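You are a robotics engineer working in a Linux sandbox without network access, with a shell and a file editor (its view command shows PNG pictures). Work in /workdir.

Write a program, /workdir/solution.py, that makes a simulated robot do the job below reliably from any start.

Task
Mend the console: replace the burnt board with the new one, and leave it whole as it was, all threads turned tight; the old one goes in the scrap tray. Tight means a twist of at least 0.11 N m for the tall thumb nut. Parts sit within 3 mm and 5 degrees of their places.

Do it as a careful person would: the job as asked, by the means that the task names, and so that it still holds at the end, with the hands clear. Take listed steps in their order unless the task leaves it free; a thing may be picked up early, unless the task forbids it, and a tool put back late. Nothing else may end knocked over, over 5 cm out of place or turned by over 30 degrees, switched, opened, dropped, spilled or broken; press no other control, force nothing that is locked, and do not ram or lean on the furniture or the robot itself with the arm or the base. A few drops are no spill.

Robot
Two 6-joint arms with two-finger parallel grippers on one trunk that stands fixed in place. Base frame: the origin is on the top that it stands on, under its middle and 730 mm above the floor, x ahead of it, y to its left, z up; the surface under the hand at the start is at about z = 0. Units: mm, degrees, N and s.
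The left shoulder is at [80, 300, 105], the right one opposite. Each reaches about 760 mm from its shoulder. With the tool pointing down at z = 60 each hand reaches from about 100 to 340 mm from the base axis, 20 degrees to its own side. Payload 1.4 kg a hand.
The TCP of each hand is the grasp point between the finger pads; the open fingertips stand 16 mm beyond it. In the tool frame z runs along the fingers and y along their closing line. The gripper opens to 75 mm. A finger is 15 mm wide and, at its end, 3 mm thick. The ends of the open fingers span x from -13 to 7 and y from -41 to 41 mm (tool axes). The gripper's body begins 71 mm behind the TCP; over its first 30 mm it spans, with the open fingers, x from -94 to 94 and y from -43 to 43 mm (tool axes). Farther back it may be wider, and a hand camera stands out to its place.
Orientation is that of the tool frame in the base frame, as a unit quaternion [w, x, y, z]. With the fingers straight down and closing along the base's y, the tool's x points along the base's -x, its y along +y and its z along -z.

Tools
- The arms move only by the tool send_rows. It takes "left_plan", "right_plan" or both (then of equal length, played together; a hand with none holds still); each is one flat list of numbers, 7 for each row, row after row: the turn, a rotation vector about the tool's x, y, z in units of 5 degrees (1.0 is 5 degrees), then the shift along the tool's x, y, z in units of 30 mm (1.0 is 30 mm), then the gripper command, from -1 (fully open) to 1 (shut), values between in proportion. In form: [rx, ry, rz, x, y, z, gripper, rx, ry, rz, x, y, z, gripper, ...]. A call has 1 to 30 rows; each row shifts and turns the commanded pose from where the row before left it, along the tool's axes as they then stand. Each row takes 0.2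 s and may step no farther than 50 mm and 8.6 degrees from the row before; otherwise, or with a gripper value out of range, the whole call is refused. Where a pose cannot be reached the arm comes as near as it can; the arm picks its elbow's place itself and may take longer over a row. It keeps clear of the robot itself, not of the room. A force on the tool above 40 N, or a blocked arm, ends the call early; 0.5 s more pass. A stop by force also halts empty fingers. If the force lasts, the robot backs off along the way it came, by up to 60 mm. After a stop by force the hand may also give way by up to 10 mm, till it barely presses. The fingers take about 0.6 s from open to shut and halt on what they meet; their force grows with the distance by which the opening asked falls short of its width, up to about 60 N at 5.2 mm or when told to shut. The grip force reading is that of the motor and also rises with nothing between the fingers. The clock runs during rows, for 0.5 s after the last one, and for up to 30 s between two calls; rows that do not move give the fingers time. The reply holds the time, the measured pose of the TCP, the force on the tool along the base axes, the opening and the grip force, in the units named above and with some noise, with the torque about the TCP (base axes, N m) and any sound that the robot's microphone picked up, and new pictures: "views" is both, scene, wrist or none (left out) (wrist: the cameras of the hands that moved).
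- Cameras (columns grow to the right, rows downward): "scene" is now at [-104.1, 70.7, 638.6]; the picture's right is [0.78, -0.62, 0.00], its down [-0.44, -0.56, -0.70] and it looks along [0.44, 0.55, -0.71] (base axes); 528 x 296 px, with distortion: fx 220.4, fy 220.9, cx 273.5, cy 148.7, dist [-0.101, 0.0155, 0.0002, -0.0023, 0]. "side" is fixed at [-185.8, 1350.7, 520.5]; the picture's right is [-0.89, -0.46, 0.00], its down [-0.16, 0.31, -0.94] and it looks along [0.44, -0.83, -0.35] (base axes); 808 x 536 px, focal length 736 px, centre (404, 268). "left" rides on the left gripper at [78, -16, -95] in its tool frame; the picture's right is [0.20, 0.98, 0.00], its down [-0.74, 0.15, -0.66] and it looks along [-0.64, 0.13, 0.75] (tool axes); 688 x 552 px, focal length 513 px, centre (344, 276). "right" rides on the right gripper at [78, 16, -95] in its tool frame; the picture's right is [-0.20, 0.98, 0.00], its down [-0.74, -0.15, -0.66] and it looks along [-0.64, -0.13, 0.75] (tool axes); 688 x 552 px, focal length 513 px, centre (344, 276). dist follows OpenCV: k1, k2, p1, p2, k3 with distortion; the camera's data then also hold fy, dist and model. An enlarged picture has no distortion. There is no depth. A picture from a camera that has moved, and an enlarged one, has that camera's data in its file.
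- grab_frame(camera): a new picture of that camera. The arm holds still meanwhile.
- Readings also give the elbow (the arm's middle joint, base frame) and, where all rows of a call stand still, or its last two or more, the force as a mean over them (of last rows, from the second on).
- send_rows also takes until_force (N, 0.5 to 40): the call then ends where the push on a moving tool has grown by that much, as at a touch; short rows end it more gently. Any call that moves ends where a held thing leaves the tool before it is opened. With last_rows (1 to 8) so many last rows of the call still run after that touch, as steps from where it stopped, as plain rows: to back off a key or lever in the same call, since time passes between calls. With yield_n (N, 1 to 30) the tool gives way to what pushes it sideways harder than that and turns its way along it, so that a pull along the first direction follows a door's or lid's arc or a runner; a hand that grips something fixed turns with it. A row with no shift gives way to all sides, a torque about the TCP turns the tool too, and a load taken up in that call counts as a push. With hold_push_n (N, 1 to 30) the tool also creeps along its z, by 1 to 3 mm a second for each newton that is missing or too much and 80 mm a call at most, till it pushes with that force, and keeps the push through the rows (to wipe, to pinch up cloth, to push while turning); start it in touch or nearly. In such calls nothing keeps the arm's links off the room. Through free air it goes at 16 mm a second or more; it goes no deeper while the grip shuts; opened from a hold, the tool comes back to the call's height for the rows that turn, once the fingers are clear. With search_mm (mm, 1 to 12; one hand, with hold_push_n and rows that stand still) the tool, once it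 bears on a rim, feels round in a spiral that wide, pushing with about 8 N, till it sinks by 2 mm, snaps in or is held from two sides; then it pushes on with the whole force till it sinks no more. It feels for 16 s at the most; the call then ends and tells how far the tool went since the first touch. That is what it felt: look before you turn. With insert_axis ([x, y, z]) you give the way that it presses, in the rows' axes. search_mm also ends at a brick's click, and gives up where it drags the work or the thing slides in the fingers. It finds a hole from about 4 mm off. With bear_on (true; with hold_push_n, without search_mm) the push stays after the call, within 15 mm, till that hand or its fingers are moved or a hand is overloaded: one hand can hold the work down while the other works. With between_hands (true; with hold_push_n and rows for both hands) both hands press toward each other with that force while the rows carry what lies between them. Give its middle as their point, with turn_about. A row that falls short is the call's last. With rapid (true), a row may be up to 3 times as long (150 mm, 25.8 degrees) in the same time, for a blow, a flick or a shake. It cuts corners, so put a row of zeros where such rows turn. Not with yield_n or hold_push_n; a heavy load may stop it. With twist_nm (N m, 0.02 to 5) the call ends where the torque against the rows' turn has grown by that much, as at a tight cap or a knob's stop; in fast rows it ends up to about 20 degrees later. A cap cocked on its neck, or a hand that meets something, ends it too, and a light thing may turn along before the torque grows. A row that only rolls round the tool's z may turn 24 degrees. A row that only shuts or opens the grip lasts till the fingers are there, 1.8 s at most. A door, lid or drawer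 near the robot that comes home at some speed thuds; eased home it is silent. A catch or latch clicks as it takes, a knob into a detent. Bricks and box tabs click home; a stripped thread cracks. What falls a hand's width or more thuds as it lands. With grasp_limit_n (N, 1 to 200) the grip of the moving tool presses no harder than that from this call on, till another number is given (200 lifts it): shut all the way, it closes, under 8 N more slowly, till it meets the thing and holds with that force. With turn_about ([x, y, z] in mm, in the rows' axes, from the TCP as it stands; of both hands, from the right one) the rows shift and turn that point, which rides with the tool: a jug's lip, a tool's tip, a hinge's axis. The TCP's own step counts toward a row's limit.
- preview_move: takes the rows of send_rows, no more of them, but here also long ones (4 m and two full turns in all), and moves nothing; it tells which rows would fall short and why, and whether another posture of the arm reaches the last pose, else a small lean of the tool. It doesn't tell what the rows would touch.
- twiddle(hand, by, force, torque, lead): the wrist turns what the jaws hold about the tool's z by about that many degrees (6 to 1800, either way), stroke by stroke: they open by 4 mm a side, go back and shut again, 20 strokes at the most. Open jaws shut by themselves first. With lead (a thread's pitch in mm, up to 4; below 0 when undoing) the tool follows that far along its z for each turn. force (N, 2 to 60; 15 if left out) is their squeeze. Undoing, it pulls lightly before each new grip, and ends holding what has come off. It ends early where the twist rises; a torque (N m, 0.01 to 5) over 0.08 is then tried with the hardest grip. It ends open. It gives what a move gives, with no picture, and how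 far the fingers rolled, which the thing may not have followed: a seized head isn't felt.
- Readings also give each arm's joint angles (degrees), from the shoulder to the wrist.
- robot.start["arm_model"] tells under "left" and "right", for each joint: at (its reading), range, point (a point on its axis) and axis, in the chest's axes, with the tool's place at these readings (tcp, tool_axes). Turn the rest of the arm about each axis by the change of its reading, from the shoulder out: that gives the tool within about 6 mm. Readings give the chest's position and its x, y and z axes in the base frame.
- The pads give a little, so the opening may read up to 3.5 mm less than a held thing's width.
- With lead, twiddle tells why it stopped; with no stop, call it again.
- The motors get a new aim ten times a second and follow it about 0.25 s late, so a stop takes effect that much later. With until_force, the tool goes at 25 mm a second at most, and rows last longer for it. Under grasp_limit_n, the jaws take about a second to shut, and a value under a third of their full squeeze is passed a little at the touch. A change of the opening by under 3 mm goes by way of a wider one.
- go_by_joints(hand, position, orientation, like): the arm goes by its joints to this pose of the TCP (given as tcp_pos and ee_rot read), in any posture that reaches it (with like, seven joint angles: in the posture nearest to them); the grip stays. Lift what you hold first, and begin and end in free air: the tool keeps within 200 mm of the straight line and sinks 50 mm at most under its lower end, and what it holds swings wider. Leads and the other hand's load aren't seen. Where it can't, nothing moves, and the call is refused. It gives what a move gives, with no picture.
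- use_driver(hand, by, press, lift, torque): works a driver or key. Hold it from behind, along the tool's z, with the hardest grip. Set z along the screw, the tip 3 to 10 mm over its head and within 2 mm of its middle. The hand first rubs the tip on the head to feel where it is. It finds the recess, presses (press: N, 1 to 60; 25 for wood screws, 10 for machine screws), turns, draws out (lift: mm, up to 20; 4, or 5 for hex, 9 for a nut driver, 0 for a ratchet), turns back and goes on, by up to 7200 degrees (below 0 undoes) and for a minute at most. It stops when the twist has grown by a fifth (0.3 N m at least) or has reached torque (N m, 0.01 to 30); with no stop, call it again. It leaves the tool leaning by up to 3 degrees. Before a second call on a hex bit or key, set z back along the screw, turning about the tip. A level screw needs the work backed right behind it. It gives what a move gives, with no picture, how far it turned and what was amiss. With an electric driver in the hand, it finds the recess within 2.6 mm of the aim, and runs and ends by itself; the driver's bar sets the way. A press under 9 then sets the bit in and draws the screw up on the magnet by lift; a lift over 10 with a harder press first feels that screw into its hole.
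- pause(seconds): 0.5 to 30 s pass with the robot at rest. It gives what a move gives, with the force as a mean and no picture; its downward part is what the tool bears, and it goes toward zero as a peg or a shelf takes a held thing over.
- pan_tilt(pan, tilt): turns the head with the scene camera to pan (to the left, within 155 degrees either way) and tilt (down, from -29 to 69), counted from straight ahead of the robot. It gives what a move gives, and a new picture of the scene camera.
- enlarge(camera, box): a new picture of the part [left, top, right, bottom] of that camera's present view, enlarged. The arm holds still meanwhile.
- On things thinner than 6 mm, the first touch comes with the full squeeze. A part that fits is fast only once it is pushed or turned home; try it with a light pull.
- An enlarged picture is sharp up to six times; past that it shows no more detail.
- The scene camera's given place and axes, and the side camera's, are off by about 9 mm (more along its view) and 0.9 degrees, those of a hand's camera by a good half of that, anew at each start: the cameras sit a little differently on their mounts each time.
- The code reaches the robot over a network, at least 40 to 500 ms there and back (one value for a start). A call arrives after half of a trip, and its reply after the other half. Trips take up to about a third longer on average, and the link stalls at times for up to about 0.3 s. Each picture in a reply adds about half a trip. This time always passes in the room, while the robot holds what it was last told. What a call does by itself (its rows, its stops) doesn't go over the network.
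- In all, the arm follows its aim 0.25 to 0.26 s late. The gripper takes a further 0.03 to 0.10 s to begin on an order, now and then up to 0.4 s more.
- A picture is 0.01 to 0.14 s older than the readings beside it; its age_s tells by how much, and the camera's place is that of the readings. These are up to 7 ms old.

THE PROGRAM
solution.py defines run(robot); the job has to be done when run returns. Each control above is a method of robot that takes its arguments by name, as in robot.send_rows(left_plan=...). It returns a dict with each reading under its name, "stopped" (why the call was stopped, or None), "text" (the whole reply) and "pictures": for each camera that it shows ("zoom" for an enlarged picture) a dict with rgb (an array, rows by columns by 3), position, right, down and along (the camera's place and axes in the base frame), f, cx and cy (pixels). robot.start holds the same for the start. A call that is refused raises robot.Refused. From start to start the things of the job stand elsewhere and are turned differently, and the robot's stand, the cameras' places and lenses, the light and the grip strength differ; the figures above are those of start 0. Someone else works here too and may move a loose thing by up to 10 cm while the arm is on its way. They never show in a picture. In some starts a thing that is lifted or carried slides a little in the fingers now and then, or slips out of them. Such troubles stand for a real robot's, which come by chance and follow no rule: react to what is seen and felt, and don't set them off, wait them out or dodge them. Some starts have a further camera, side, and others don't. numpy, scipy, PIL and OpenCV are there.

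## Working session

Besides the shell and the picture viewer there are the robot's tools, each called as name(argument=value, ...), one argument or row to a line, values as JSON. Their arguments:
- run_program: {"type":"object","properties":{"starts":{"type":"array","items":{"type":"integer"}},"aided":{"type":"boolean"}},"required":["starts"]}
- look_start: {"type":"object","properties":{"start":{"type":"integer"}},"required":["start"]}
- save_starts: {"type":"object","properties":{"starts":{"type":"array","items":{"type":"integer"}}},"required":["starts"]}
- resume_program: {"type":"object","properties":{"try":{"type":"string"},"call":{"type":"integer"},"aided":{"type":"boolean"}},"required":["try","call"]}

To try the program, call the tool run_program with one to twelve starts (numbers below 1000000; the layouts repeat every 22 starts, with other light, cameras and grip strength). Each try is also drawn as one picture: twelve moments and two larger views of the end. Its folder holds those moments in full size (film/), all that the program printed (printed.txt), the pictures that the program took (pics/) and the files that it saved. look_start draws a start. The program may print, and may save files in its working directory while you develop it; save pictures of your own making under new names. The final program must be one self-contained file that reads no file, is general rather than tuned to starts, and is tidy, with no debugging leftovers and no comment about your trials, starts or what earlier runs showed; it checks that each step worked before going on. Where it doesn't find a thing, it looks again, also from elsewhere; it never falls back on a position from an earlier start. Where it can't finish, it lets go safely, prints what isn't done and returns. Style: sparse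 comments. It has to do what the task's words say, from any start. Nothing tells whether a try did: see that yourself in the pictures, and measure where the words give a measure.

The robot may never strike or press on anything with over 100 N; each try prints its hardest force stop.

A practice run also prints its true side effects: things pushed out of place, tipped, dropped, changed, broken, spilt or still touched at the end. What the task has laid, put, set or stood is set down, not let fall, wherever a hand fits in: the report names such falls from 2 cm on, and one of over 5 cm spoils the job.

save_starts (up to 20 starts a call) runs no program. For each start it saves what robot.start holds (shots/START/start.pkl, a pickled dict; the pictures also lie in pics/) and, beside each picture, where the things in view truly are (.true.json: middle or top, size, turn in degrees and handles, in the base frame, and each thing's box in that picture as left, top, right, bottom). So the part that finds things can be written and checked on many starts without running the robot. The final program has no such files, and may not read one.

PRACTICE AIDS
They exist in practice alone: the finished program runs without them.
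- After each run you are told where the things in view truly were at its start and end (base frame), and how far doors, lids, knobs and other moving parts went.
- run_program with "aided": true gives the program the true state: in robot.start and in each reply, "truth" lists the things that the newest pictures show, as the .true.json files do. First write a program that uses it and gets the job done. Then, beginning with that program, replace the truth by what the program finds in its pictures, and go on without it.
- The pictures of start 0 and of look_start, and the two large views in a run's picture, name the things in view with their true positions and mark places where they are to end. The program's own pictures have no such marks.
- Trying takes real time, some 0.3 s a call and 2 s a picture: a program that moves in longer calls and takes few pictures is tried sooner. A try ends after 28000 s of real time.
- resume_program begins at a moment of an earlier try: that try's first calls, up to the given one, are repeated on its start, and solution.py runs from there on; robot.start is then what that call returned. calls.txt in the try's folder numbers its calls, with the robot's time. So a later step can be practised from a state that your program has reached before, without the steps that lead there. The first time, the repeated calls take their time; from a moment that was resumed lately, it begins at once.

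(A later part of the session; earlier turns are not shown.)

```bash
cd /workdir; python3 -c "
import json,glob,pickle
for s in range(22):
    T={}
    for f in glob.glob(f'shots/{s}/pics/*.true.json'):
        j=json.load(open(f))
        for t in (j if isinstance(j,list) else j.get('things',j)):
            T[t['name']]=t
    d=pickle.load(open(f'shots/{s}/start.pkl','rb'))
    print(s, list(d['pictures']), d['left_tcp_pos'], d['right_tcp_pos'], [v for k,v in d.items() if 'pan' in k])
    for k,t in T.items(): print('    ',{a:b for a,b in t.items() if a!='box'})
" | head -150
```

```text
0 ['scene', 'right', 'left', 'side'] [397.3, 294.1, 119.1] [399.4, -294.9, 126.8] [[51.7, 45.2]]
     {'name': 'console base', 'centre': [401.0, 313.0, 21.0], 'size': [190.0, 136.0, 29.0], 'yaw': -91.0, 'tilt': 0, 'foot_top_z': [6.0, 35.0]}
     {'name': 'new board', 'centre': [389.0, 117.0, 14.0], 'size': [60.0, 40.0, 16.0], 'yaw': -124.0, 'tilt': 0, 'foot_top_z': [6.0, 22.0]}
     {'name': 'top shell', 'centre': [401.0, 313.0, 47.0], 'size': [190.0, 136.0, 34.0], 'yaw': -91.0, 'tilt': 0, 'foot_top_z': [30.0, 64.0]}
     {'name': 'game cartridge', 'centre': [425.0, 312.0, 57.0], 'size': [76.0, 14.0, 78.0], 'yaw': -91.0, 'tilt': 0, 'foot_top_z': [18.0, 96.0]}
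     {'name': 'scrap tray', 'centre': [267.0, 598.0, 17.0], 'size': [130.0, 100.0, 22.0], 'yaw': -91.0, 'tilt': 0, 'foot_top_z': [6.0, 28.0]}
     {'name': 'project mat', 'centre': [395.0, 280.0, -247.0], 'size': [720.0, 320.0, 15.0], 'yaw': -90.0, 'tilt': 0, 'foot_top_z': [-255.0, -240.0]}
     {'name': 'orange t-shirt', 'centre': [436.0, -117.0, 32.0], 'corners': [[480.0, -18.0, 2.0], [336.0, -188.0, 4.0], [385.0, -218.0, 4.0], [553.0, -70.0, 8.0]], 'top_z': 111.0, 'own_corners': [[440.0, -196.0, 1.0], [432.0, -124.0, 1.0], [534.0, -68.0, 1.0], [359.0, -172.0, 1.0]], 'lies_open': 0.2, 'neck': [458.0, -33.0, 5.0]}
     {'name': 'console leaflet', 'centre': [625.0, 384.0, 133.0], 'size': [420.0, 193.0, 265.0], 'yaw': -89.0, 'tilt': 0, 'foot_top_z': [0.0, 265.0]}
1 ['scene', 'right', 'left', 'side'] [397.5, 294.4, 117.2] [398.1, -295.2, 124.5] [[25.3, 44.6]]
     {'name': 'console base', 'centre': [351.0, 295.0, 21.0], 'size': [190.0, 136.0, 29.0], 'yaw': -132.0, 'tilt': 0, 'foot_top_z': [6.0, 35.0]}
     {'name': 'new board', 'centre': [444.0, 133.0, 14.0], 'size': [60.0, 40.0, 16.0], 'yaw': -73.0, 'tilt': 0, 'foot_top_z': [6.0, 22.0]}
     {'name': 'top shell', 'centre': [351.0, 295.0, 47.0], 'size': [190.0, 136.0, 34.0], 'yaw': -132.0, 'tilt': 0, 'foot_top_z': [30.0, 64.0]}
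     {'name': 'game cartridge', 'centre': [369.0, 278.0, 57.0], 'size': [76.0, 14.0, 78.0], 'yaw': -132.0, 'tilt': 0, 'foot_top_z': [18.0, 96.0]}
     {'name': 'scrap tray', 'centre': [312.0, 520.0, 17.0], 'size': [130.0, 100.0, 22.0], 'yaw': 107.0, 'tilt': 0, 'foot_top_z': [6.0, 28.0]}
     {'name': 'project mat', 'centre': [355.0, 362.0, 6.0], 'size': [720.0, 320.0, 12.0], 'yaw': -89.0, 'tilt': 0, 'foot_top_z': [0.0, 12.0]}
     {'name': 'orange t-shirt', 'centre': [436.0, -117.0, 32.0], 'corners': [[480.0, -18.0, 2.0], [336.0, -188.0, 4.0], [385.0, -218.0, 4.0], [553.0, -70.0, 8.0]], 'top_z': 111.0, 'own_corners': [[440.0, -196.0, 1.0], [432.0, -124.0, 1.0], [534.0, -68.0, 1.0], [359.0, -172.0, 1.0]], 'lies_open': 0.2, 'neck': [458.0, -33.0, 5.0]}
     {'name': 'console leaflet', 'centre': [646.0, 349.0, 133.0], 'size': [420.0, 193.0, 265.0], 'yaw': -89.0, 'tilt': 0, 'foot_top_z': [0.0, 265.0]}
2 ['scene', 'right', 'left', 'side'] [396.7, 293.7, 119.4] [398.4, -294.2, 124.9] [[11.4, 48.3]]
     {'name': 'console base', 'centre': [411.0, 226.0, 21.0], 'size': [190.0, 136.0, 29.0], 'yaw': -63.0, 'tilt': 0, 'foot_top_z': [6.0, 35.0]}
     {'name': 'new board', 'centre': [302.0, -21.0, 14.0], 'size': [60.0, 40.0, 16.0], 'yaw': 106.0, 'tilt': 0, 'foot_top_z': [6.0, 22.0]}
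     {'name': 'top shell', 'centre': [411.0, 226.0, 47.0], 'size': [190.0, 136.0, 34.0], 'yaw': -63.0, 'tilt': 0, 'foot_top_z': [30.0, 64.0]}
     {'name': 'game cartridge', 'centre': [432.0, 237.0, 57.0], 'size': [76.0, 14.0, 78.0], 'yaw': -63.0, 'tilt': 0, 'foot_top_z': [18.0, 96.0]}
     {'name': 'project mat', 'centre': [365.0, 270.0, 6.0], 'size': [720.0, 320.0, 12.0], 'yaw': -90.0, 'tilt': 0, 'foot_top_z': [0.0, 12.0]}
     {'name': 'orange t-shirt', 'centre': [436.0, -217.0, 32.0], 'corners': [[480.0, -118.0, 2.0], [336.0, -288.0, 4.0], [385.0, -318.0, 4.0], [553.0, -170.0, 8.0]], 'top_z': 111.0, 'own_corners': [[440.0, -296.0, 1.0], [432.0, -224.0, 1.0], [534.0, -168.0, 1.0], [359.0, -272.0, 1.0]], 'lies_open': 0.2, 'neck': [458.0, -133.0, 5.0]}
     {'name': 'console leaflet', 'centre': [645.0, 285.0, 133.0], 'size': [420.0, 193.0, 265.0], 'yaw': -91.0, 'tilt': 0, 'foot_top_z': [0.0, 265.0]}
     {'name': 'scrap tray', 'centre': [285.0, 505.0, 17.0], 'size': [130.0, 100.0, 22.0], 'yaw': -90.0, 'tilt': 0, 'foot_top_z': [6.0, 28.0]}
3 ['scene', 'right', 'left', 'side'] [397.1, 293.4, 108.1] [397.7, -294.2, 125.1] [[33.4, 59.0]]
     {'name': 'console base', 'centre': [353.0, 234.0, 21.0], 'size': [190.0, 136.0, 29.0], 'yaw': -72.0, 'tilt': 0, 'foot_top_z': [6.0, 35.0]}
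     {'name': 'new board', 'centre': [318.0, -76.0, 14.0], 'size': [60.0, 40.0, 16.0], 'yaw': -51.0, 'tilt': 0, 'foot_top_z': [6.0, 22.0]}
     {'name': 'top shell', 'centre': [353.0, 234.0, 47.0], 'size': [190.0, 136.0, 34.0], 'yaw': -72.0, 'tilt': 0, 'foot_top_z': [30.0, 64.0]}
     {'name': 'game cartridge', 'centre': [375.0, 241.0, 57.0], 'size': [76.0, 14.0, 78.0], 'yaw': -72.0, 'tilt': 0, 'foot_top_z': [18.0, 96.0]}
     {'name': 'scrap tray', 'centre': [269.0, 498.0, 17.0], 'size': [130.0, 100.0, 22.0], 'yaw': -93.0, 'tilt': 0, 'foot_top_z': [6.0, 28.0]}
     {'name': 'project mat', 'centre': [395.0, 180.0, -247.0], 'size': [720.0, 320.0, 15.0], 'yaw': -90.0, 'tilt': 0, 'foot_top_z': [-255.0, -240.0]}
     {'name': 'orange t-shirt', 'centre': [436.0, -217.0, 32.0], 'corners': [[480.0, -118.0, 2.0], [336.0, -288.0, 4.0], [385.0, -318.0, 4.0], [553.0, -170.0, 8.0]], 'top_z': 111.0, 'own_corners': [[440.0, -296.0, 1.0], [432.0, -224.0, 1.0], [534.0, -168.0, 1.0], [359.0, -272.0, 1.0]], 'lies_open': 0.2, 'neck': [458.0, -133.0, 5.0]}
     {'name': 'console leaflet', 'centre': [638.0, 240.0, 133.0], 'size': [420.0, 193.0, 265.0], 'yaw': -88.0, 'tilt': 0, 'foot_top_z': [0.0, 265.0]}
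4 ['scene', 'right', 'left', 'side'] [398.1, 294.3, 116.7] [398.0, -294.5, 124.7] [[22.6, 62.6]]
     {'name': 'console base', 'centre': [283.0, 226.0, 21.0], 'size': [190.0, 136.0, 29.0], 'yaw': -123.0, 'tilt': 0, 'foot_top_z': [6.0, 35.0]}
     {'name': 'new board', 'centre': [242.0, -22.0, 14.0], 'size': [60.0, 40.0, 16.0], 'yaw': 22.0, 'tilt': 0, 'foot_top_z': [6.0, 22.0]}
     {'name': 'top shell', 'centre': [283.0, 226.0, 47.0], 'size': [190.0, 136.0, 34.0], 'yaw': -123.0, 'tilt': 0, 'foot_top_z': [30.0, 64.0]}
     {'name': 'game cartridge', 'centre': [303.0, 213.0, 57.0], 'size': [76.0, 14.0, 78.0], 'yaw': -123.0, 'tilt': 0, 'foot_top_z': [18.0, 96.0]}
     {'name': 'scrap tray', 'centre': [222.0, 438.0, 17.0], 'size': [130.0, 100.0, 22.0], 'yaw': -174.0, 'tilt': 0, 'foot_top_z': [6.0, 28.0]}
     {'name': 'project mat', 'centre': [315.0, 320.0, 6.0], 'size': [720.0, 320.0, 12.0], 'yaw': -90.0, 'tilt': 0, 'foot_top_z': [0.0, 12.0]}
     {'name': 'orange t-shirt', 'centre': [386.0, -167.0, 32.0], 'corners': [[430.0, -68.0, 2.0], [286.0, -238.0, 4.0], [335.0, -268.0, 4.0], [503.0, -120.0, 8.0]], 'top_z': 111.0, 'own_corners': [[390.0, -246.0, 1.0], [382.0, -174.0, 1.0], [484.0, -118.0, 1.0], [309.0, -222.0, 1.0]], 'lies_open': 0.2, 'neck': [408.0, -83.0, 5.0]}
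     {'name': 'console leaflet', 'centre': [598.0, 333.0, 133.0], 'size': [420.0, 193.0, 265.0], 'yaw': -91.0, 'tilt': 0, 'foot_top_z': [0.0, 265.0]}
5 ['scene', 'right', 'left', 'side'] [397.6, 293.9, 117.5] [397.7, -294.6, 125.3] [[25.5, 55.0]]
     {'name': 'console base', 'centre': [333.0, 244.0, 21.0], 'size': [190.0, 136.0, 29.0], 'yaw': -129.0, 'tilt': 0, 'foot_top_z': [6.0, 35.0]}
     {'name': 'new board', 'centre': [343.0, -94.0, 14.0], 'size': [60.0, 40.0, 16.0], 'yaw': -5.0, 'tilt': 0, 'foot_top_z': [6.0, 22.0]}
     {'name': 'top shell', 'centre': [333.0, 244.0, 47.0], 'size': [190.0, 136.0, 34.0], 'yaw': -129.0, 'tilt': 0, 'foot_top_z': [30.0, 64.0]}
     {'name': 'game cartridge', 'centre': [352.0, 229.0, 57.0], 'size': [76.0, 14.0, 78.0], 'yaw': -129.0, 'tilt': 0, 'foot_top_z': [18.0, 96.0]}
     {'name': 'scrap tray', 'centre': [229.0, 501.0, 17.0], 'size': [130.0, 100.0, 22.0], 'yaw': -91.0, 'tilt': 0, 'foot_top_z': [6.0, 28.0]}
     {'name': 'orange t-shirt', 'centre': [386.0, -217.0, 32.0], 'corners': [[430.0, -118.0, 2.0], [286.0, -288.0, 4.0], [335.0, -318.0, 4.0], [503.0, -170.0, 8.0]], 'top_z': 111.0, 'own_corners': [[390.0, -296.0, 1.0], [382.0, -224.0, 1.0], [484.0, -168.0, 1.0], [309.0, -272.0, 1.0]], 'lies_open': 0.2, 'neck': [408.0, -133.0, 5.0]}
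     {'name': 'project mat', 'centre': [306.0, 265.0, 6.0], 'size': [720.0, 320.0, 12.0], 'yaw': -91.0, 'tilt': 0, 'foot_top_z': [0.0, 12.0]}
     {'name': 'console leaflet', 'centre': [585.0, 234.0, 133.0], 'size': [420.0, 193.0, 265.0], 'yaw': -90.0, 'tilt': 0, 'foot_top_z': [0.0, 265.0]}
6 ['scene', 'right', 'left', 'side'] [398.1, 293.5, 116.6] [397.8, -294.0, 124.8] [[26.7, 47.3]]
     {'name': 'console base', 'centre': [285.0, 237.0, 21.0], 'size': [190.0, 136.0, 29.0], 'yaw': -75.0, 'tilt': 0, 'foot_top_z': [6.0, 35.0]}
     {'name': 'new board', 'centre': [346.0, -129.0, 14.0], 'size': [60.0, 40.0, 16.0], 'yaw': -54.0, 'tilt': 0, 'foot_top_z': [6.0, 22.0]}
     {'name': 'top shell', 'centre': [285.0, 237.0, 47.0], 'size': [190.0, 136.0, 34.0], 'yaw': -75.0, 'tilt': 0, 'foot_top_z': [30.0, 64.0]}
     {'name': 'game cartridge', 'centre': [308.0, 243.0, 57.0], 'size': [76.0, 14.0, 78.0], 'yaw': -75.0, 'tilt': 0, 'foot_top_z': [18.0, 96.0]}
     {'name': 'scrap tray', 'centre': [220.0, 443.0, 17.0], 'size': [130.0, 100.0, 22.0], 'yaw': -89.0, 'tilt': 0, 'foot_top_z': [6.0, 28.0]}
     {'name': 'orange t-shirt', 'centre': [386.0, -267.0, 32.0], 'corners': [[430.0, -168.0, 2.0], [286.0, -338.0, 4.0], [335.0, -368.0, 4.0], [503.0, -220.0, 8.0]], 'top_z': 111.0, 'own_corners': [[390.0, -346.0, 1.0], [382.0, -274.0, 1.0], [484.0, -218.0, 1.0], [309.0, -322.0, 1.0]], 'lies_open': 0.2, 'neck': [408.0, -183.0, 5.0]}
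     {'name': 'project mat', 'centre': [306.0, 210.0, 6.0], 'size': [720.0, 320.0, 12.0], 'yaw': -89.0, 'tilt': 0, 'foot_top_z': [0.0, 12.0]}
     {'name': 'console leaflet', 'centre': [593.0, 228.0, 133.0], 'size': [420.0, 193.0, 265.0], 'yaw': -90.0, 'tilt': 0, 'foot_top_z': [0.0, 265.0]}
7 ['scene', 'right', 'left', 'side'] [398.0, 294.0, 118.1] [397.7, -293.9, 125.8] [[13.7, 56.2]]
     {'name': 'console base', 'centre': [334.0, 218.0, 21.0], 'size': [190.0, 136.0, 29.0], 'yaw': -86.0, 'tilt': 0, 'foot_top_z': [6.0, 35.0]}
     {'name': 'new board', 'centre': [296.0, -82.0, 14.0], 'size': [60.0, 40.0, 16.0], 'yaw': 165.0, 'tilt': 0, 'foot_top_z': [6.0, 22.0]}
     {'name': 'top shell', 'centre': [334.0, 218.0, 47.0], 'size': [190.0, 136.0, 34.0], 'yaw': -86.0, 'tilt': 0, 'foot_top_z': [30.0, 64.0]}
     {'name': 'game cartridge', 'centre': [358.0, 220.0, 57.0], 'size': [76.0, 14.0, 78.0], 'yaw': -86.0, 'tilt': 0, 'foot_top_z': [18.0, 96.0]}
     {'name': 'scrap tray', 'centre': [356.0, 405.0, 17.0], 'size': [130.0, 100.0, 22.0], 'yaw': 97.0, 'tilt': 0, 'foot_top_z': [6.0, 28.0]}
     {'name': 'project mat', 'centre': [365.0, 270.0, 6.0], 'size': [720.0, 320.0, 12.0], 'yaw': -90.0, 'tilt': 0, 'foot_top_z': [0.0, 12.0]}
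     {'name': 'orange t-shirt', 'centre': [436.0, -217.0, 32.0], 'corners': [[480.0, -118.0, 2.0], [336.0, -288.0, 4.0], [385.0, -318.0, 4.0], [553.0, -170.0, 8.0]], 'top_z': 111.0, 'own_corners': [[440.0, -296.0, 1.0], [432.0, -224.0, 1.0], [534.0, -168.0, 1.0], [359.0, -272.0, 1.0]], 'lies_open': 0.2, 'neck': [458.0, -133.0, 5.0]}
     {'name': 'console leaflet', 'centre': [646.0, 261.0, 133.0], 'size': [420.0, 193.0, 265.0], 'yaw': -90.0, 'tilt': 0, 'foot_top_z': [0.0, 265.0]}
8 ['scene', 'right', 'left', 'side'] [397.3, 294.7, 117.9] [397.9, -294.4, 125.1] [[18.6, 42.1]]
     {'name': 'console base', 'centre': [318.0, 242.0, 21.0], 'size': [190.0, 136.0, 29.0], 'yaw': -79.0, 'tilt': 0, 'foot_top_z': [6.0, 35.0]}
     {'name': 'new board', 'centre': [332.0, -22.0, 14.0], 'size': [60.0, 40.0, 16.0], 'yaw': -29.0, 'tilt': 0, 'foot_top_z': [6.0, 22.0]}
     {'name': 'top shell', 'centre': [318.0, 242.0, 47.0], 'size': [190.0, 136.0, 34.0], 'yaw': -79.0, 'tilt': 0, 'foot_top_z': [30.0, 64.0]}
     {'name': 'game cartridge', 'centre': [341.0, 246.0, 57.0], 'size': [76.0, 14.0, 78.0], 'yaw': -79.0, 'tilt': 0, 'foot_top_z': [18.0, 96.0]}
     {'name': 'scrap tray', 'centre': [220.0, 448.0, 17.0], 'size': [130.0, 100.0, 22.0], 'yaw': 78.0, 'tilt': 0, 'foot_top_z': [6.0, 28.0]}
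     {'name': 'project mat', 'centre': [313.0, 323.0, 6.0], 'size': [720.0, 320.0, 12.0], 'yaw': -90.0, 'tilt': 0, 'foot_top_z': [0.0, 12.0]}
     {'name': 'orange t-shirt', 'centre': [386.0, -167.0, 32.0], 'corners': [[430.0, -68.0, 2.0], [286.0, -238.0, 4.0], [335.0, -268.0, 4.0], [503.0, -120.0, 8.0]], 'top_z': 111.0, 'own_corners': [[390.0, -246.0, 1.0], [382.0, -174.0, 1.0], [484.0, -118.0, 1.0], [309.0, -222.0, 1.0]], 'lies_open': 0.2, 'neck': [408.0, -83.0, 5.0]}
     {'name': 'console leaflet', 'centre': [589.0, 299.0, 133.0], 'size': [420.0, 193.0, 265.0], 'yaw': -89.0, 'tilt': 0, 'foot_top_z': [0.0, 265.0]}
9 ['scene', 'right', 'left', 'side'] [396.9, 293.7, 122.4] [398.5, -294.4, 125.2] [[29.1, 52.8]]
     {'name': 'console base', 'centre': [399.0, 325.0, 21.0], 'size': [190.0, 136.0, 29.0], 'yaw': -90.0, 'tilt': 0, 'foot_top_z': [6.0, 35.0]}
     {'name': 'new board', 'centre': [333.0, -13.0, 14.0], 'size': [60.0, 40.0, 16.0], 'yaw': -30.0, 'tilt': 0, 'foot_top_z': [6.0, 22.0]}
     {'name': 'top shell', 'centre': [399.0, 325.0, 47.0], 'size': [190.0, 136.0, 34.0], 'yaw': -90.0, 'tilt': 0, 'foot_top_z': [30.0, 64.0]}
     {'name': 'game cartridge', 'centre': [423.0, 325.0, 57.0], 'size': [76.0, 14.0, 78.0], 'yaw': -90.0, 'tilt': 0, 'foot_top_z': [18.0, 96.0]}
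     {'name': 'scrap tray', 'centre': [254.0, 434.0, 17.0], 'size': [130.0, 100.0, 22.0], 'yaw': -88.0, 'tilt': 0, 'foot_top_z': [6.0, 28.0]}
     {'name': 'orange t-shirt', 'centre': [436.0, -267.0, 32.0], 'corners': [[480.0, -168.0, 2.0], [336.0, -338.0, 4.0], [385.0, -368.0, 4.0], [553.0, -220.0, 8.0]], 'top_z': 110.0, 'own_corners': [[440.0, -346.0, 1.0], [432.0, -274.0, 1.0], [534.0, -218.0, 1.0], [359.0, -322.0, 1.0]], 'lies_open': 0.2, 'neck': [458.0, -183.0, 5.0]}
     {'name': 'project mat', 'centre': [342.0, 202.0, 6.0], 'size': [720.0, 320.0, 12.0], 'yaw': -88.0, 'tilt': 0, 'foot_top_z': [0.0, 12.0]}
     {'name': 'console leaflet', 'centre': [634.0, 292.0, 133.0], 'size': [420.0, 193.0, 265.0], 'yaw': -88.0, 'tilt': 0, 'foot_top_z': [0.0, 265.0]}
10 ['scene', 'right', 'left', 'side'] [397.4, 293.7, 119.7] [396.6, -294.9, 126.4] [[33.7, 58.2]]
     {'name': 'console base', 'centre': [333.0, 245.0, 21.0], 'size': [190.0, 136.0, 29.0], 'yaw': -52.0, 'tilt': 0, 'foot_top_z': [6.0, 35.0]}
     {'name': 'new board', 'centre': [351.0, -13.0, 14.0], 'size': [60.0, 40.0, 16.0], 'yaw': -24.0, 'tilt': 0, 'foot_top_z': [6.0, 22.0]}
     {'name': 'top shell', 'centre': [333.0, 245.0, 47.0], 'size': [190.0, 136.0, 34.0], 'yaw': -52.0, 'tilt': 0, 'foot_top_z': [30.0, 64.0]}
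     {'name': 'game cartridge', 'centre': [352.0, 259.0, 57.0], 'size': [76.0, 14.0, 78.0], 'yaw': -52.0, 'tilt': 0, 'foot_top_z': [18.0, 96.0]}
     {'name': 'scrap tray', 'centre': [235.0, 505.0, 17.0], 'size': [130.0, 100.0, 22.0], 'yaw': -90.0, 'tilt': 0, 'foot_top_z': [6.0, 28.0]}
     {'name': 'orange t-shirt', 'centre': [386.0, -217.0, 32.0], 'corners': [[430.0, -118.0, 2.0], [286.0, -288.0, 4.0], [335.0, -318.0, 4.0], [503.0, -170.0, 8.0]], 'top_z': 111.0, 'own_corners': [[390.0, -296.0, 1.0], [382.0, -224.0, 1.0], [484.0, -168.0, 1.0], [309.0, -272.0, 1.0]], 'lies_open': 0.2, 'neck': [408.0, -133.0, 5.0]}
     {'name': 'project mat', 'centre': [315.0, 270.0, 6.0], 'size': [720.0, 320.0, 12.0], 'yaw': -90.0, 'tilt': 0, 'foot_top_z': [0.0, 12.0]}
     {'name': 'console leaflet', 'centre': [588.0, 262.0, 133.0], 'size': [420.0, 193.0, 265.0], 'yaw': -91.0, 'tilt': 0, 'foot_top_z': [0.0, 265.0]}
11 ['scene', 'right', 'left', 'side'] [397.0, 293.8, 126.6] [395.4, -294.5, 128.4] [[49.0, 59.0]]
     {'name': 'console base', 'centre': [364.0, 353.0, 21.0], 'size': [190.0, 136.0, 29.0], 'yaw': -75.0, 'tilt': 0, 'foot_top_z': [6.0, 35.0]}
     {'name': 'new board', 'centre': [236.0, 167.0, 14.0], 'size': [60.0, 40.0, 16.0], 'yaw': 156.0, 'tilt': 0, 'foot_top_z': [6.0, 22.0]}
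     {'name': 'top shell', 'centre': [364.0, 353.0, 47.0], 'size': [190.0, 136.0, 34.0], 'yaw': -75.0, 'tilt': 0, 'foot_top_z': [30.0, 64.0]}
     {'name': 'game cartridge', 'centre': [387.0, 360.0, 57.0], 'size': [76.0, 14.0, 78.0], 'yaw': -75.0, 'tilt': 0, 'foot_top_z': [18.0, 96.0]}
     {'name': 'scrap tray', 'centre': [225.0, 540.0, 17.0], 'size': [130.0, 100.0, 22.0], 'yaw': -89.0, 'tilt': 0, 'foot_top_z': [6.0, 28.0]}
     {'name': 'project mat', 'centre': [309.0, 306.0, 6.0], 'size': [720.0, 320.0, 12.0], 'yaw': -89.0, 'tilt': 0, 'foot_top_z': [0.0, 12.0]}
     {'name': 'orange t-shirt', 'centre': [386.0, -167.0, 32.0], 'corners': [[430.0, -68.0, 2.0], [286.0, -238.0, 4.0], [335.0, -268.0, 4.0], [503.0, -120.0, 8.0]], 'top_z': 111.0, 'own_corners': [[390.0, -246.0, 1.0], [382.0, -174.0, 1.0], [484.0, -118.0, 1.0], [309.0, -222.0, 1.0]], 'lies_open': 0.2, 'neck': [408.0, -83.0, 5.0]}
     {'name': 'console leaflet', 'centre': [587.0, 320.0, 133.0], 'size': [420.0, 193.0, 265.0], 'yaw': -90.0, 'tilt': 0, 'foot_top_z': [0.0, 265.0]}
12 ['scene', 'right', 'left', 'side'] [398.0, 294.2, 117.8] [397.4, -294.5, 125.0] [[4.0, 60.6]]
     {'name': 'console base', 'centre': [304.0, 219.0, 21.0], 'size': [190.0, 136.0, 29.0], 'yaw': -100.0, 'tilt': 0, 'foot_top_z': [6.0, 35.0]}
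     {'name': 'new board', 'centre': [312.0, -113.0, 14.0], 'size': [60.0, 40.0, 16.0], 'yaw': -99.0, 'tilt': 0, 'foot_top_z': [6.0, 22.0]}
     {'name': 'top shell', 'centre': [304.0, 219.0, 47.0], 'size': [190.0, 136.0, 34.0], 'yaw': -100.0, 'tilt': 0, 'foot_top_z': [30.0, 64.0]}
     {'name': 'game cartridge', 'centre': [328.0, 215.0, 57.0], 'size': [76.0, 14.0, 78.0], 'yaw': -100.0, 'tilt': 0, 'foot_top_z': [18.0, 96.0]}
     {'name': 'scrap tray', 'centre': [285.0, 405.0, 17.0], 'size': [130.0, 100.0, 22.0], 'yaw': -90.0, 'tilt': 0, 'foot_top_z': [6.0, 28.0]}
     {'name': 'orange t-shirt', 'centre': [436.0, -317.0, 32.0], 'corners': [[480.0, -218.0, 2.0], [336.0, -388.0, 4.0], [385.0, -418.0, 4.0], [553.0, -270.0, 8.0]], 'top_z': 111.0, 'own_corners': [[440.0, -396.0, 1.0], [432.0, -324.0, 1.0], [534.0, -268.0, 1.0], [359.0, -372.0, 1.0]], 'lies_open': 0.2, 'neck': [458.0, -233.0, 5.0]}
     {'name': 'project mat', 'centre': [365.0, 170.0, 6.0], 'size': [720.0, 320.0, 12.0], 'yaw': -90.0, 'tilt': 0, 'foot_top_z': [0.0, 12.0]}
     {'name': 'console leaflet', 'centre': [644.0, 177.0, 133.0], 'size': [420.0, 193.0, 265.0], 'yaw': -89.0, 'tilt': 0, 'foot_top_z': [0.0, 265.0]}
13 ['scene', 'right', 'left', 'side'] [397.8, 293.8, 111.8] [397.8, -294.7, 125.6] [[42.8, 48.7]]
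     {'name': 'console base', 'centre': [414.0, 278.0, 21.0], 'size': [190.0, 136.0, 29.0], 'yaw': -91.0, 'tilt': 0, 'foot_top_z': [6.0, 35.0]}
     {'name': 'new board', 'centre': [285.0, 180.0, 14.0], 'size': [60.0, 40.0, 16.0], 'yaw': 40.0, 'tilt': 0, 'foot_top_z': [6.0, 22.0]}
     {'name': 'top shell', 'centre': [414.0, 278.0, 47.0], 'size': [190.0, 136.0, 34.0], 'yaw': -91.0, 'tilt': 0, 'foot_top_z': [30.0, 64.0]}
     {'name': 'game cartridge', 'centre': [438.0, 278.0, 57.0], 'size': [76.0, 14.0, 78.0], 'yaw': -91.0, 'tilt': 0, 'foot_top_z': [18.0, 96.0]}
     {'name': 'scrap tray', 'centre': [277.0, 492.0, 17.0], 'size': [130.0, 100.0, 22.0], 'yaw': 37.0, 'tilt': 0, 'foot_top_z': [6.0, 28.0]}
     {'name': 'project mat', 'centre': [395.0, 280.0, -247.0], 'size': [720.0, 320.0, 15.0], 'yaw': -90.0, 'tilt': 0, 'foot_top_z': [-255.0, -240.0]}
     {'name': 'orange t-shirt', 'centre': [436.0, -117.0, 32.0], 'corners': [[480.0, -18.0, 2.0], [336.0, -188.0, 4.0], [385.0, -218.0, 4.0], [553.0, -70.0, 8.0]], 'top_z': 111.0, 'own_corners': [[440.0, -196.0, 1.0], [432.0, -124.0, 1.0], [534.0, -68.0, 1.0], [359.0, -172.0, 1.0]], 'lies_open': 0.2, 'neck': [458.0, -33.0, 5.0]}
     {'name': 'console leaflet', 'centre': [637.0, 370.0, 133.0], 'size': [420.0, 193.0, 265.0], 'yaw': -90.0, 'tilt': 0, 'foot_top_z': [0.0, 265.0]}
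14 ['scene', 'right', 'left', 'side'] [397.1, 294.7, 119.7] [398.1, -295.2, 124.9] [[28.6, 54.3]]
     {'name': 'console base', 'centre': [390.0, 235.0, 21.0], 'size': [190.0, 136.0, 29.0], 'yaw': -114.0, 'tilt': 0, 'foot_top_z': [6.0, 35.0]}
     {'name': 'new board', 'centre': [241.0, 268.0, 14.0], 'size': [60.0, 40.0, 16.0], 'yaw': 155.0, 'tilt': 0, 'foot_top_z': [6.0, 22.0]}
     {'name': 'top shell', 'centre': [390.0, 235.0, 47.0], 'size': [190.0, 136.0, 34.0], 'yaw': -114.0, 'tilt': 0, 'foot_top_z': [30.0, 64.0]}
     {'name': 'game cartridge', 'centre': [411.0, 225.0, 57.0], 'size': [76.0, 14.0, 78.0], 'yaw': -114.0, 'tilt': 1, 'foot_top_z': [18.0, 96.0]}
     {'name': 'scrap tray', 'centre': [257.0, 467.0, 17.0], 'size': [130.0, 100.0, 22.0], 'yaw': 79.0, 'tilt': 0, 'foot_top_z': [6.0, 28.0]}
     {'name': 'project mat', 'centre': [365.0, 370.0, 6.0], 'size': [720.0, 320.0, 12.0], 'yaw': -90.0, 'tilt': 0, 'foot_top_z': [0.0, 12.0]}
     {'name': 'orange t-shirt', 'centre': [436.0, -117.0, 32.0], 'corners': [[480.0, -18.0, 2.0], [336.0, -188.0, 4.0], [385.0, -218.0, 4.0], [553.0, -70.0, 8.0]], 'top_z': 111.0, 'own_corners': [[440.0, -196.0, 1.0], [432.0, -124.0, 1.0], [534.0, -68.0, 1.0], [359.0, -172.0, 1.0]], 'lies_open': 0.2, 'neck': [458.0, -33.0, 5.0]}
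     {'name': 'console leaflet', 'centre': [647.0, 277.0, 133.0], 'size': [420.0, 193.0, 265.0], 'yaw': -90.0, 'tilt': 0, 'foot_top_z': [0.0, 265.0]}
15 ['scene', 'right', 'left', 'side'] [395.9, 295.0, 127.5] [398.8, -294.7, 129.0] [[18.3, 54.9]]
     {'name': 'console base', 'centre': [429.0, 298.0, 21.0], 'size': [190.0, 136.0, 29.0], 'yaw': -86.0, 'tilt': 0, 'foot_top_z': [6.0, 35.0]}
     {'name': 'new board', 'centre': [259.0, 167.0, 14.0], 'size': [60.0, 40.0, 16.0], 'yaw': -51.0, 'tilt': 0, 'foot_top_z': [6.0, 22.0]}
     {'name': 'top shell', 'centre': [429.0, 298.0, 47.0], 'size': [190.0, 136.0, 34.0], 'yaw': -86.0, 'tilt': 0, 'foot_top_z': [30.0, 64.0]}
     {'name': 'game cartridge', 'centre': [453.0, 300.0, 57.0], 'size': [76.0, 14.0, 78.0], 'yaw': -86.0, 'tilt': 0, 'foot_top_z': [18.0, 96.0]}
     {'name': 'scrap tray', 'centre': [261.0, 324.0, 17.0], 'size': [130.0, 100.0, 22.0], 'yaw': 74.0, 'tilt': 0, 'foot_top_z': [6.0, 28.0]}
     {'name': 'orange t-shirt', 'centre': [436.0, -217.0, 32.0], 'corners': [[480.0, -118.0, 2.0], [336.0, -288.0, 4.0], [385.0, -318.0, 4.0], [553.0, -170.0, 8.0]], 'top_z': 111.0, 'own_corners': [[440.0, -296.0, 1.0], [432.0, -224.0, 1.0], [534.0, -168.0, 1.0], [359.0, -272.0, 1.0]], 'lies_open': 0.2, 'neck': [458.0, -133.0, 5.0]}
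     {'name': 'project mat', 'centre': [358.0, 269.0, 6.0], 'size': [720.0, 320.0, 12.0], 'yaw': -89.0, 'tilt': 0, 'foot_top_z': [0.0, 12.0]}
     {'name': 'console leaflet', 'centre': [634.0, 207.0, 133.0], 'size': [420.0, 193.0, 265.0], 'yaw': -90.0, 'tilt': 0, 'foot_top_z': [0.0, 265.0]}
16 ['scene', 'right', 'left', 'side'] [397.7, 294.2, 118.0] [398.0, -294.1, 124.9] [[13.3, 51.0]]
     {'name': 'console base', 'centre': [374.0, 215.0, 21.0], 'size': [190.0, 136.0, 29.0], 'yaw': -89.0, 'tilt': 0, 'foot_top_z': [6.0, 35.0]}
     {'name': 'new board', 'centre': [412.0, -60.0, 14.0], 'size': [60.0, 40.0, 16.0], 'yaw': -163.0, 'tilt': 0, 'foot_top_z': [6.0, 22.0]}
     {'name': 'top shell', 'centre': [374.0, 215.0, 47.0], 'size': [190.0, 136.0, 34.0], 'yaw': -89.0, 'tilt': 0, 'foot_top_z': [30.0, 64.0]}
     {'name': 'game cartridge', 'centre': [398.0, 216.0, 57.0], 'size': [76.0, 14.0, 78.0], 'yaw': -89.0, 'tilt': 1, 'foot_top_z': [18.0, 96.0]}
     {'name': 'scrap tray', 'centre': [250.0, 404.0, 17.0], 'size': [130.0, 100.0, 22.0], 'yaw': -91.0, 'tilt': 0, 'foot_top_z': [6.0, 28.0]}Exception ignored on flushing sys.stdout:
BrokenPipeError: [Errno 32] Broken pipe
```

```bash
cd /workdir; mkdir -p tools view; cat > tools/truth.py <<'E'
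import json,glob,pickle
def truth(s):
    T={}
    for f in glob.glob(f'/workdir/shots/{s}/pics/*.true.json'):
        for t in json.load(open(f))['things']:
            if 'centre' in t and t['centre'][2]>-5: T[t['name']]=t
    return T
def start(s): return pickle.load(open(f'/workdir/shots/{s}/start.pkl','rb'))
E
python3 -c "
import sys; sys.path.insert(0,'tools')
from truth import *
for s in range(22):
    T=truth(s); d=start(s)
    print(s, 'side' in d['pictures'], d['pictures']['scene']['position'], *[(k[:6],T[k]['centre'][:2],T[k]['yaw']) for k in ['console base','new board','scrap tray','project mat','console leaflet'] if k in T], [k for k in T if k not in ['console base','new board','scrap tray','project mat','console leaflet','top shell','game cartridge','orange t-shirt']])
from PIL import Image
im=Image.open('shots/0/pics/000_side.png'); im.crop((110,120,450,370)).resize((1360,1000),Image.LANCZOS).save('view/a.png')
W=Image.new('RGB',(528*3,296*4))
for i in range(12): W.paste(Image.open(f'shots/{i}/pics/000_scene.png').resize((528,296)),(528*(i%3),296*(i//3)))
W.save('view/b.png')
"
```

```text
0 True [-104.1   70.7  638.6] ('consol', [401.0, 313.0], -91.0) ('new bo', [389.0, 117.0], -124.0) ('scrap ', [267.0, 598.0], -91.0) ('projec', [342.0, 361.0], -91.0) ('consol', [625.0, 384.0], -89.0) []
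1 True [-77.9  38.7 639.6] ('consol', [351.0, 295.0], -132.0) ('new bo', [444.0, 133.0], -73.0) ('scrap ', [312.0, 520.0], 107.0) ('projec', [355.0, 362.0], -89.0) ('consol', [646.0, 349.0], -89.0) []
2 True [-74.7  17.3 633.8] ('consol', [411.0, 226.0], -63.0) ('new bo', [302.0, -21.0], 106.0) ('scrap ', [285.0, 505.0], -90.0) ('projec', [365.0, 270.0], -90.0) ('consol', [645.0, 285.0], -91.0) []
3 True [-98.   41.  618.7] ('consol', [353.0, 234.0], -72.0) ('new bo', [318.0, -76.0], -51.0) ('scrap ', [269.0, 498.0], -93.0) ('projec', [338.0, 260.0], -93.0) ('consol', [638.0, 240.0], -88.0) []
4 True [-95.8  26.7 614.2] ('consol', [283.0, 226.0], -123.0) ('new bo', [242.0, -22.0], 22.0) ('scrap ', [222.0, 438.0], -174.0) ('projec', [315.0, 320.0], -90.0) ('consol', [598.0, 333.0], -91.0) []
5 True [-88.3  34.1 624.2] ('consol', [333.0, 244.0], -129.0) ('new bo', [343.0, -94.0], -5.0) ('scrap ', [229.0, 501.0], -91.0) ('projec', [306.0, 265.0], -91.0) ('consol', [585.0, 234.0], -90.0) []
6 True [-81.3  39.5 635.3] ('consol', [285.0, 237.0], -75.0) ('new bo', [346.0, -129.0], -54.0) ('scrap ', [220.0, 443.0], -89.0) ('projec', [306.0, 210.0], -89.0) ('consol', [593.0, 228.0], -90.0) []
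7 True [-84.3  18.5 622.5] ('consol', [334.0, 218.0], -86.0) ('new bo', [296.0, -82.0], 165.0) ('scrap ', [356.0, 405.0], 97.0) ('projec', [365.0, 270.0], -90.0) ('consol', [646.0, 261.0], -90.0) []
8 True [-71.9  29.7 643.5] ('consol', [318.0, 242.0], -79.0) ('new bo', [332.0, -22.0], -29.0) ('scrap ', [220.0, 448.0], 78.0) ('projec', [313.0, 323.0], -90.0) ('consol', [589.0, 299.0], -89.0) []
9 True [-88.4  39.9 627.2] ('consol', [399.0, 325.0], -90.0) ('new bo', [333.0, -13.0], -30.0) ('scrap ', [254.0, 434.0], -88.0) ('projec', [342.0, 202.0], -88.0) ('consol', [634.0, 292.0], -88.0) []
10 True [-97.4  41.8 619.7] ('consol', [333.0, 245.0], -52.0) ('new bo', [351.0, -13.0], -24.0) ('scrap ', [235.0, 505.0], -90.0) ('projec', [315.0, 270.0], -90.0) ('consol', [588.0, 262.0], -91.0) []
11 True [-111.2   56.1  618.7] ('consol', [364.0, 353.0], -75.0) ('new bo', [236.0, 167.0], 156.0) ('scrap ', [225.0, 540.0], -89.0) ('projec', [309.0, 306.0], -89.0) ('consol', [587.0, 320.0], -90.0) []
12 True [-88.    5.1 616.7] ('consol', [304.0, 219.0], -100.0) ('new bo', [312.0, -113.0], -99.0) ('scrap ', [285.0, 405.0], -90.0) ('projec', [365.0, 170.0], -90.0) ('consol', [644.0, 177.0], -89.0) []
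13 True [-96.6  58.9 633.2] ('consol', [414.0, 278.0], -91.0) ('new bo', [285.0, 180.0], 40.0) ('scrap ', [277.0, 492.0], 37.0) ('projec', [365.0, 370.0], -90.0) ('consol', [637.0, 370.0], -90.0) []
14 True [-89.6  38.5 625.1] ('consol', [390.0, 235.0], -114.0) ('new bo', [241.0, 268.0], 155.0) ('scrap ', [257.0, 467.0], 79.0) ('projec', [365.0, 370.0], -90.0) ('consol', [647.0, 277.0], -90.0) []
15 True [-84.5  25.  624.2] ('consol', [429.0, 298.0], -86.0) ('new bo', [259.0, 167.0], -51.0) ('scrap ', [261.0, 324.0], 74.0) ('projec', [358.0, 269.0], -89.0) ('consol', [634.0, 207.0], -90.0) []
16 True [-78.2  19.4 629.8] ('consol', [374.0, 215.0], -89.0) ('new bo', [412.0, -60.0], -163.0) ('scrap ', [250.0, 404.0], -91.0) ('projec', [327.0, 168.0], -91.0) ('consol', [613.0, 132.0], -92.0) []
17 True [-76.2  28.9 636.3] ('consol', [357.0, 231.0], -128.0) ('new bo', [401.0, -15.0], -139.0) ('scrap ', [275.0, 493.0], -89.0) ('projec', [358.0, 259.0], -89.0) ('consol', [639.0, 297.0], -91.0) []
18 True [-102.4   51.3  621.7] ('consol', [333.0, 278.0], -127.0) ('new bo', [422.0, 95.0], -53.0) ('scrap ', [349.0, 512.0], 69.0) ('projec', [365.0, 370.0], -90.0) ('consol', [639.0, 381.0], -90.0) []
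19 True [-80.7  17.2 626.1] ('consol', [402.0, 251.0], -124.0) ('new bo', [431.0, 57.0], -146.0) ('scrap ', [329.0, 488.0], -26.0) ('projec', [365.0, 370.0], -90.0) ('consol', [642.0, 334.0], -90.0) []
20 True [-78.3   9.1 627.4] ('consol', [363.0, 229.0], -88.0) ('new bo', [286.0, -108.0], 85.0) ('scrap ', [201.0, 244.0], 108.0) ('projec', [310.0, 211.0], -90.0) ('consol', [590.0, 201.0], -91.0) []
21 True [-89.5  48.6 631.8] ('consol', [409.0, 293.0], -117.0) ('new bo', [463.0, 127.0], -116.0) ('scrap ', [285.0, 505.0], -90.0) ('projec', [365.0, 270.0], -90.0) ('consol', [648.0, 266.0], -91.0) []
```

View /workdir/view/a.png

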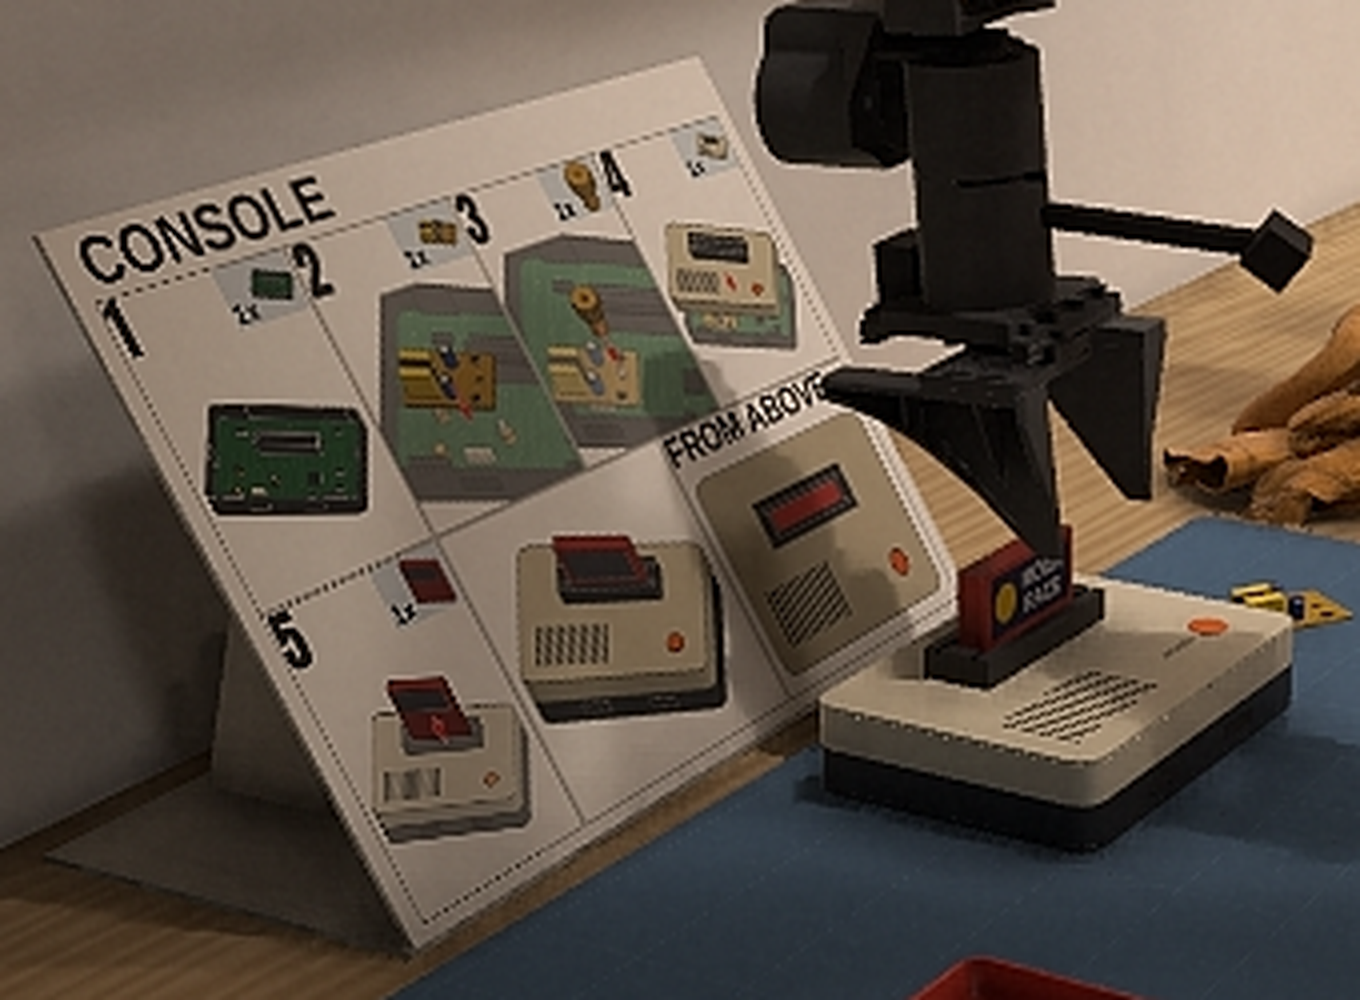

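View /workdir/view/b.png

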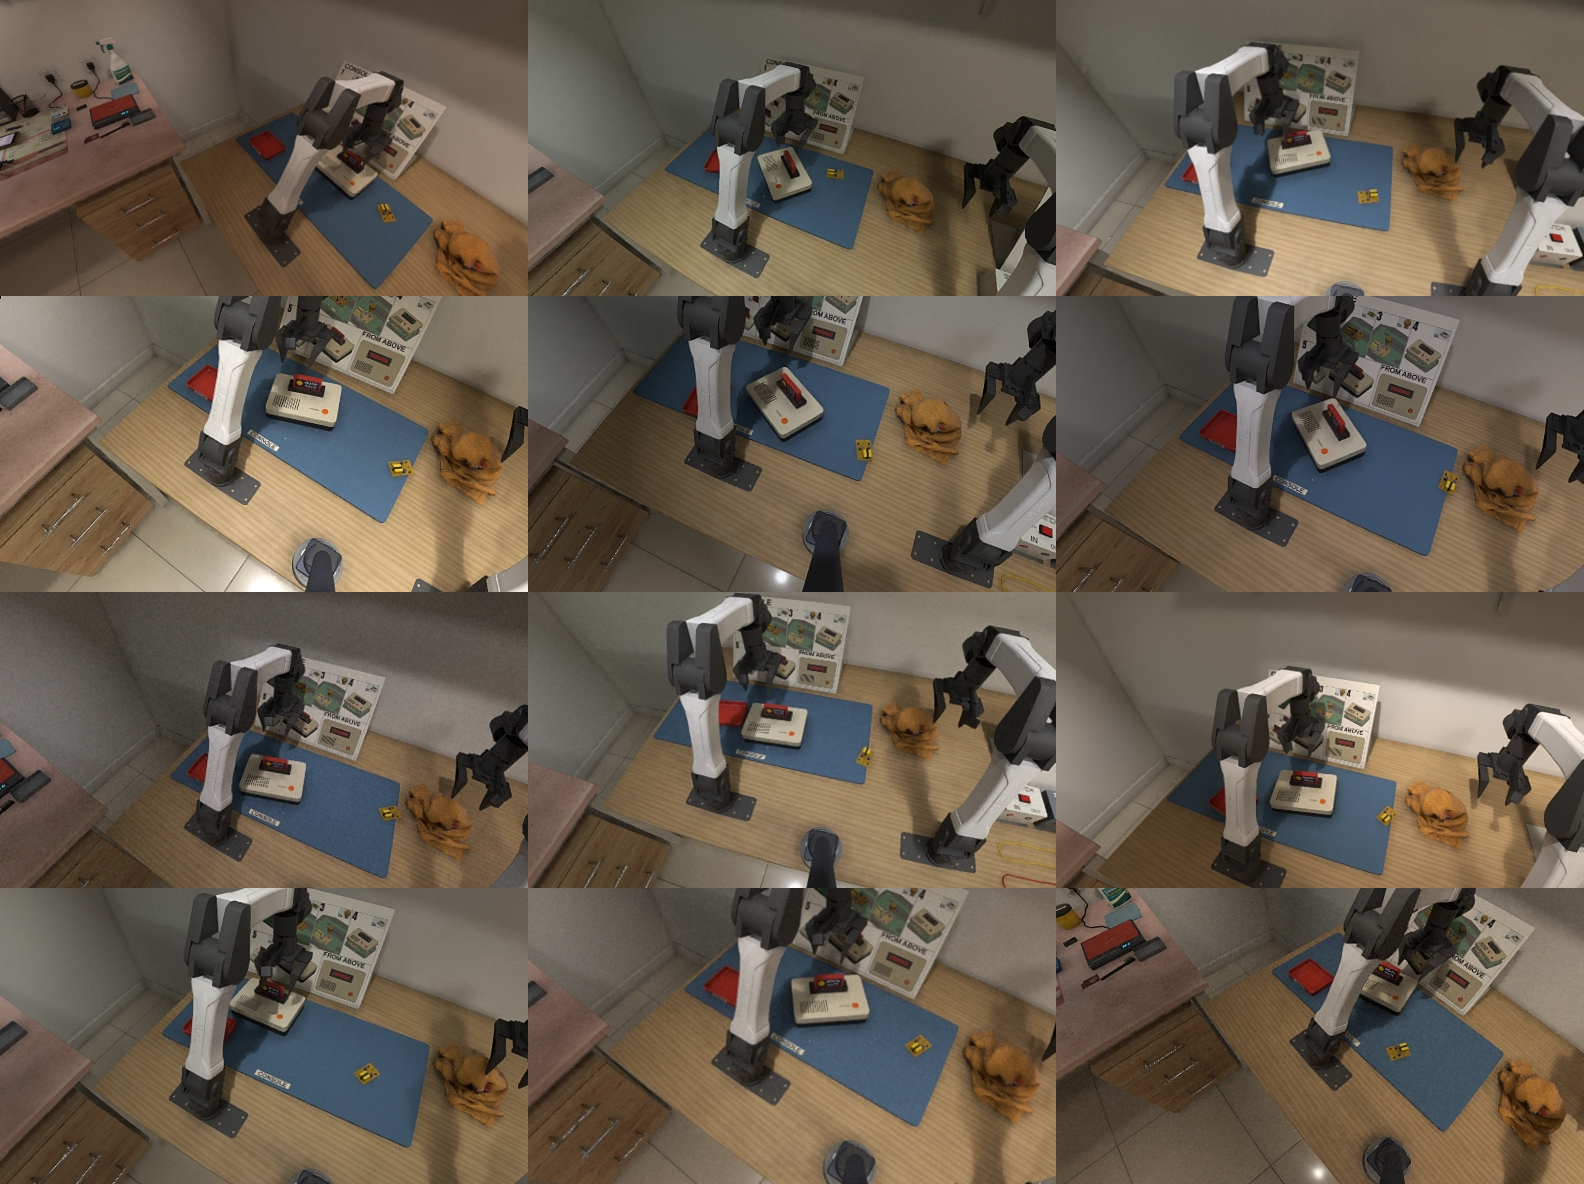

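```bash
cd /workdir; cat > solution.py <<'E'
import numpy as np, pickle, os, sys
from scipy.spatial.transform import Rotation as Rot
def Rq(q): return Rot.from_quat([q[1],q[2],q[3],q[0]]).as_matrix()
DOWN=np.diag([-1.,1,-1])
def Rz(a): return Rot.from_euler('z',a,degrees=True).as_matrix()
def Ry(a): return Rot.from_euler('y',a,degrees=True).as_matrix()
def run(robot):
    print(os.getcwd(), os.listdir('.'), [a for a in dir(robot) if a[0]!='_'])
    st={'r':robot.start}
    cp=np.array(robot.start['left_tcp_pos']); cR=Rq(robot.start['left_ee_rot'])
    def go(p,R,g=-1,views='none',step=30,**k):
        nonlocal cp,cR
        p=np.array(p,float)
        rv=Rot.from_matrix(cR.T@R).as_rotvec()
        n=int(max(1,np.ceil(np.linalg.norm(p-cp)/step),np.ceil(np.degrees(np.linalg.norm(rv))/8)))
        rows=[]; d=(p-cp)/n
        for i in range(n):
            rows+=list(np.degrees(rv)/n/5)+list(cR.T@d/30)+[g]
            cR=cR@Rot.from_rotvec(rv/n).as_matrix()
        cp=p
        r=robot.send_rows(left_plan=[float(x) for x in rows],views=views,**k)
        print('go',p,'->',r['left_tcp_pos'],np.round(np.degrees(Rot.from_matrix(Rq(r['left_ee_rot'])@R.T).as_rotvec()),1),r['left_ft_force'],r['stopped'],r['t'],r['left_joint angles'])
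        return r
    r=go([397,294,200],DOWN); print(r['text'], r.keys())
    r=go([330,300,220],DOWN,views='wrist'); print(r['text'])
    r=go([330,300,220],Ry(-30)@DOWN,views='wrist')
    r=robot.enlarge(camera='left',box=[0,276,344,552]); print(r['text'])
    r=go([330,300,220],Ry(30)@DOWN,views='wrist')
    r=go([400,300,180],Ry(30)@DOWN,views='wrist')
    r=go([389,117,180],DOWN)
    r=go([389,117,60],DOWN,views='both')
    r=robot.enlarge(camera='left',box=[200,0,544,276])
    r=robot.enlarge(camera='side',box=[110,120,360,370])
    r=go([389,117,180],DOWN)
    r=go([200,500,180],DOWN,views='both')
    r=robot.pan_tilt(pan=25,tilt=45)
    r=robot.enlarge(camera='scene',box=[190,20,340,140])
    r=robot.enlarge(camera='scene',box=[130,50,400,240]); print({k:v for k,v in r['pictures']['zoom'].items() if k!='rgb'}, r['pictures']['zoom']['rgb'].shape)
E
```

```text
(no output)
```

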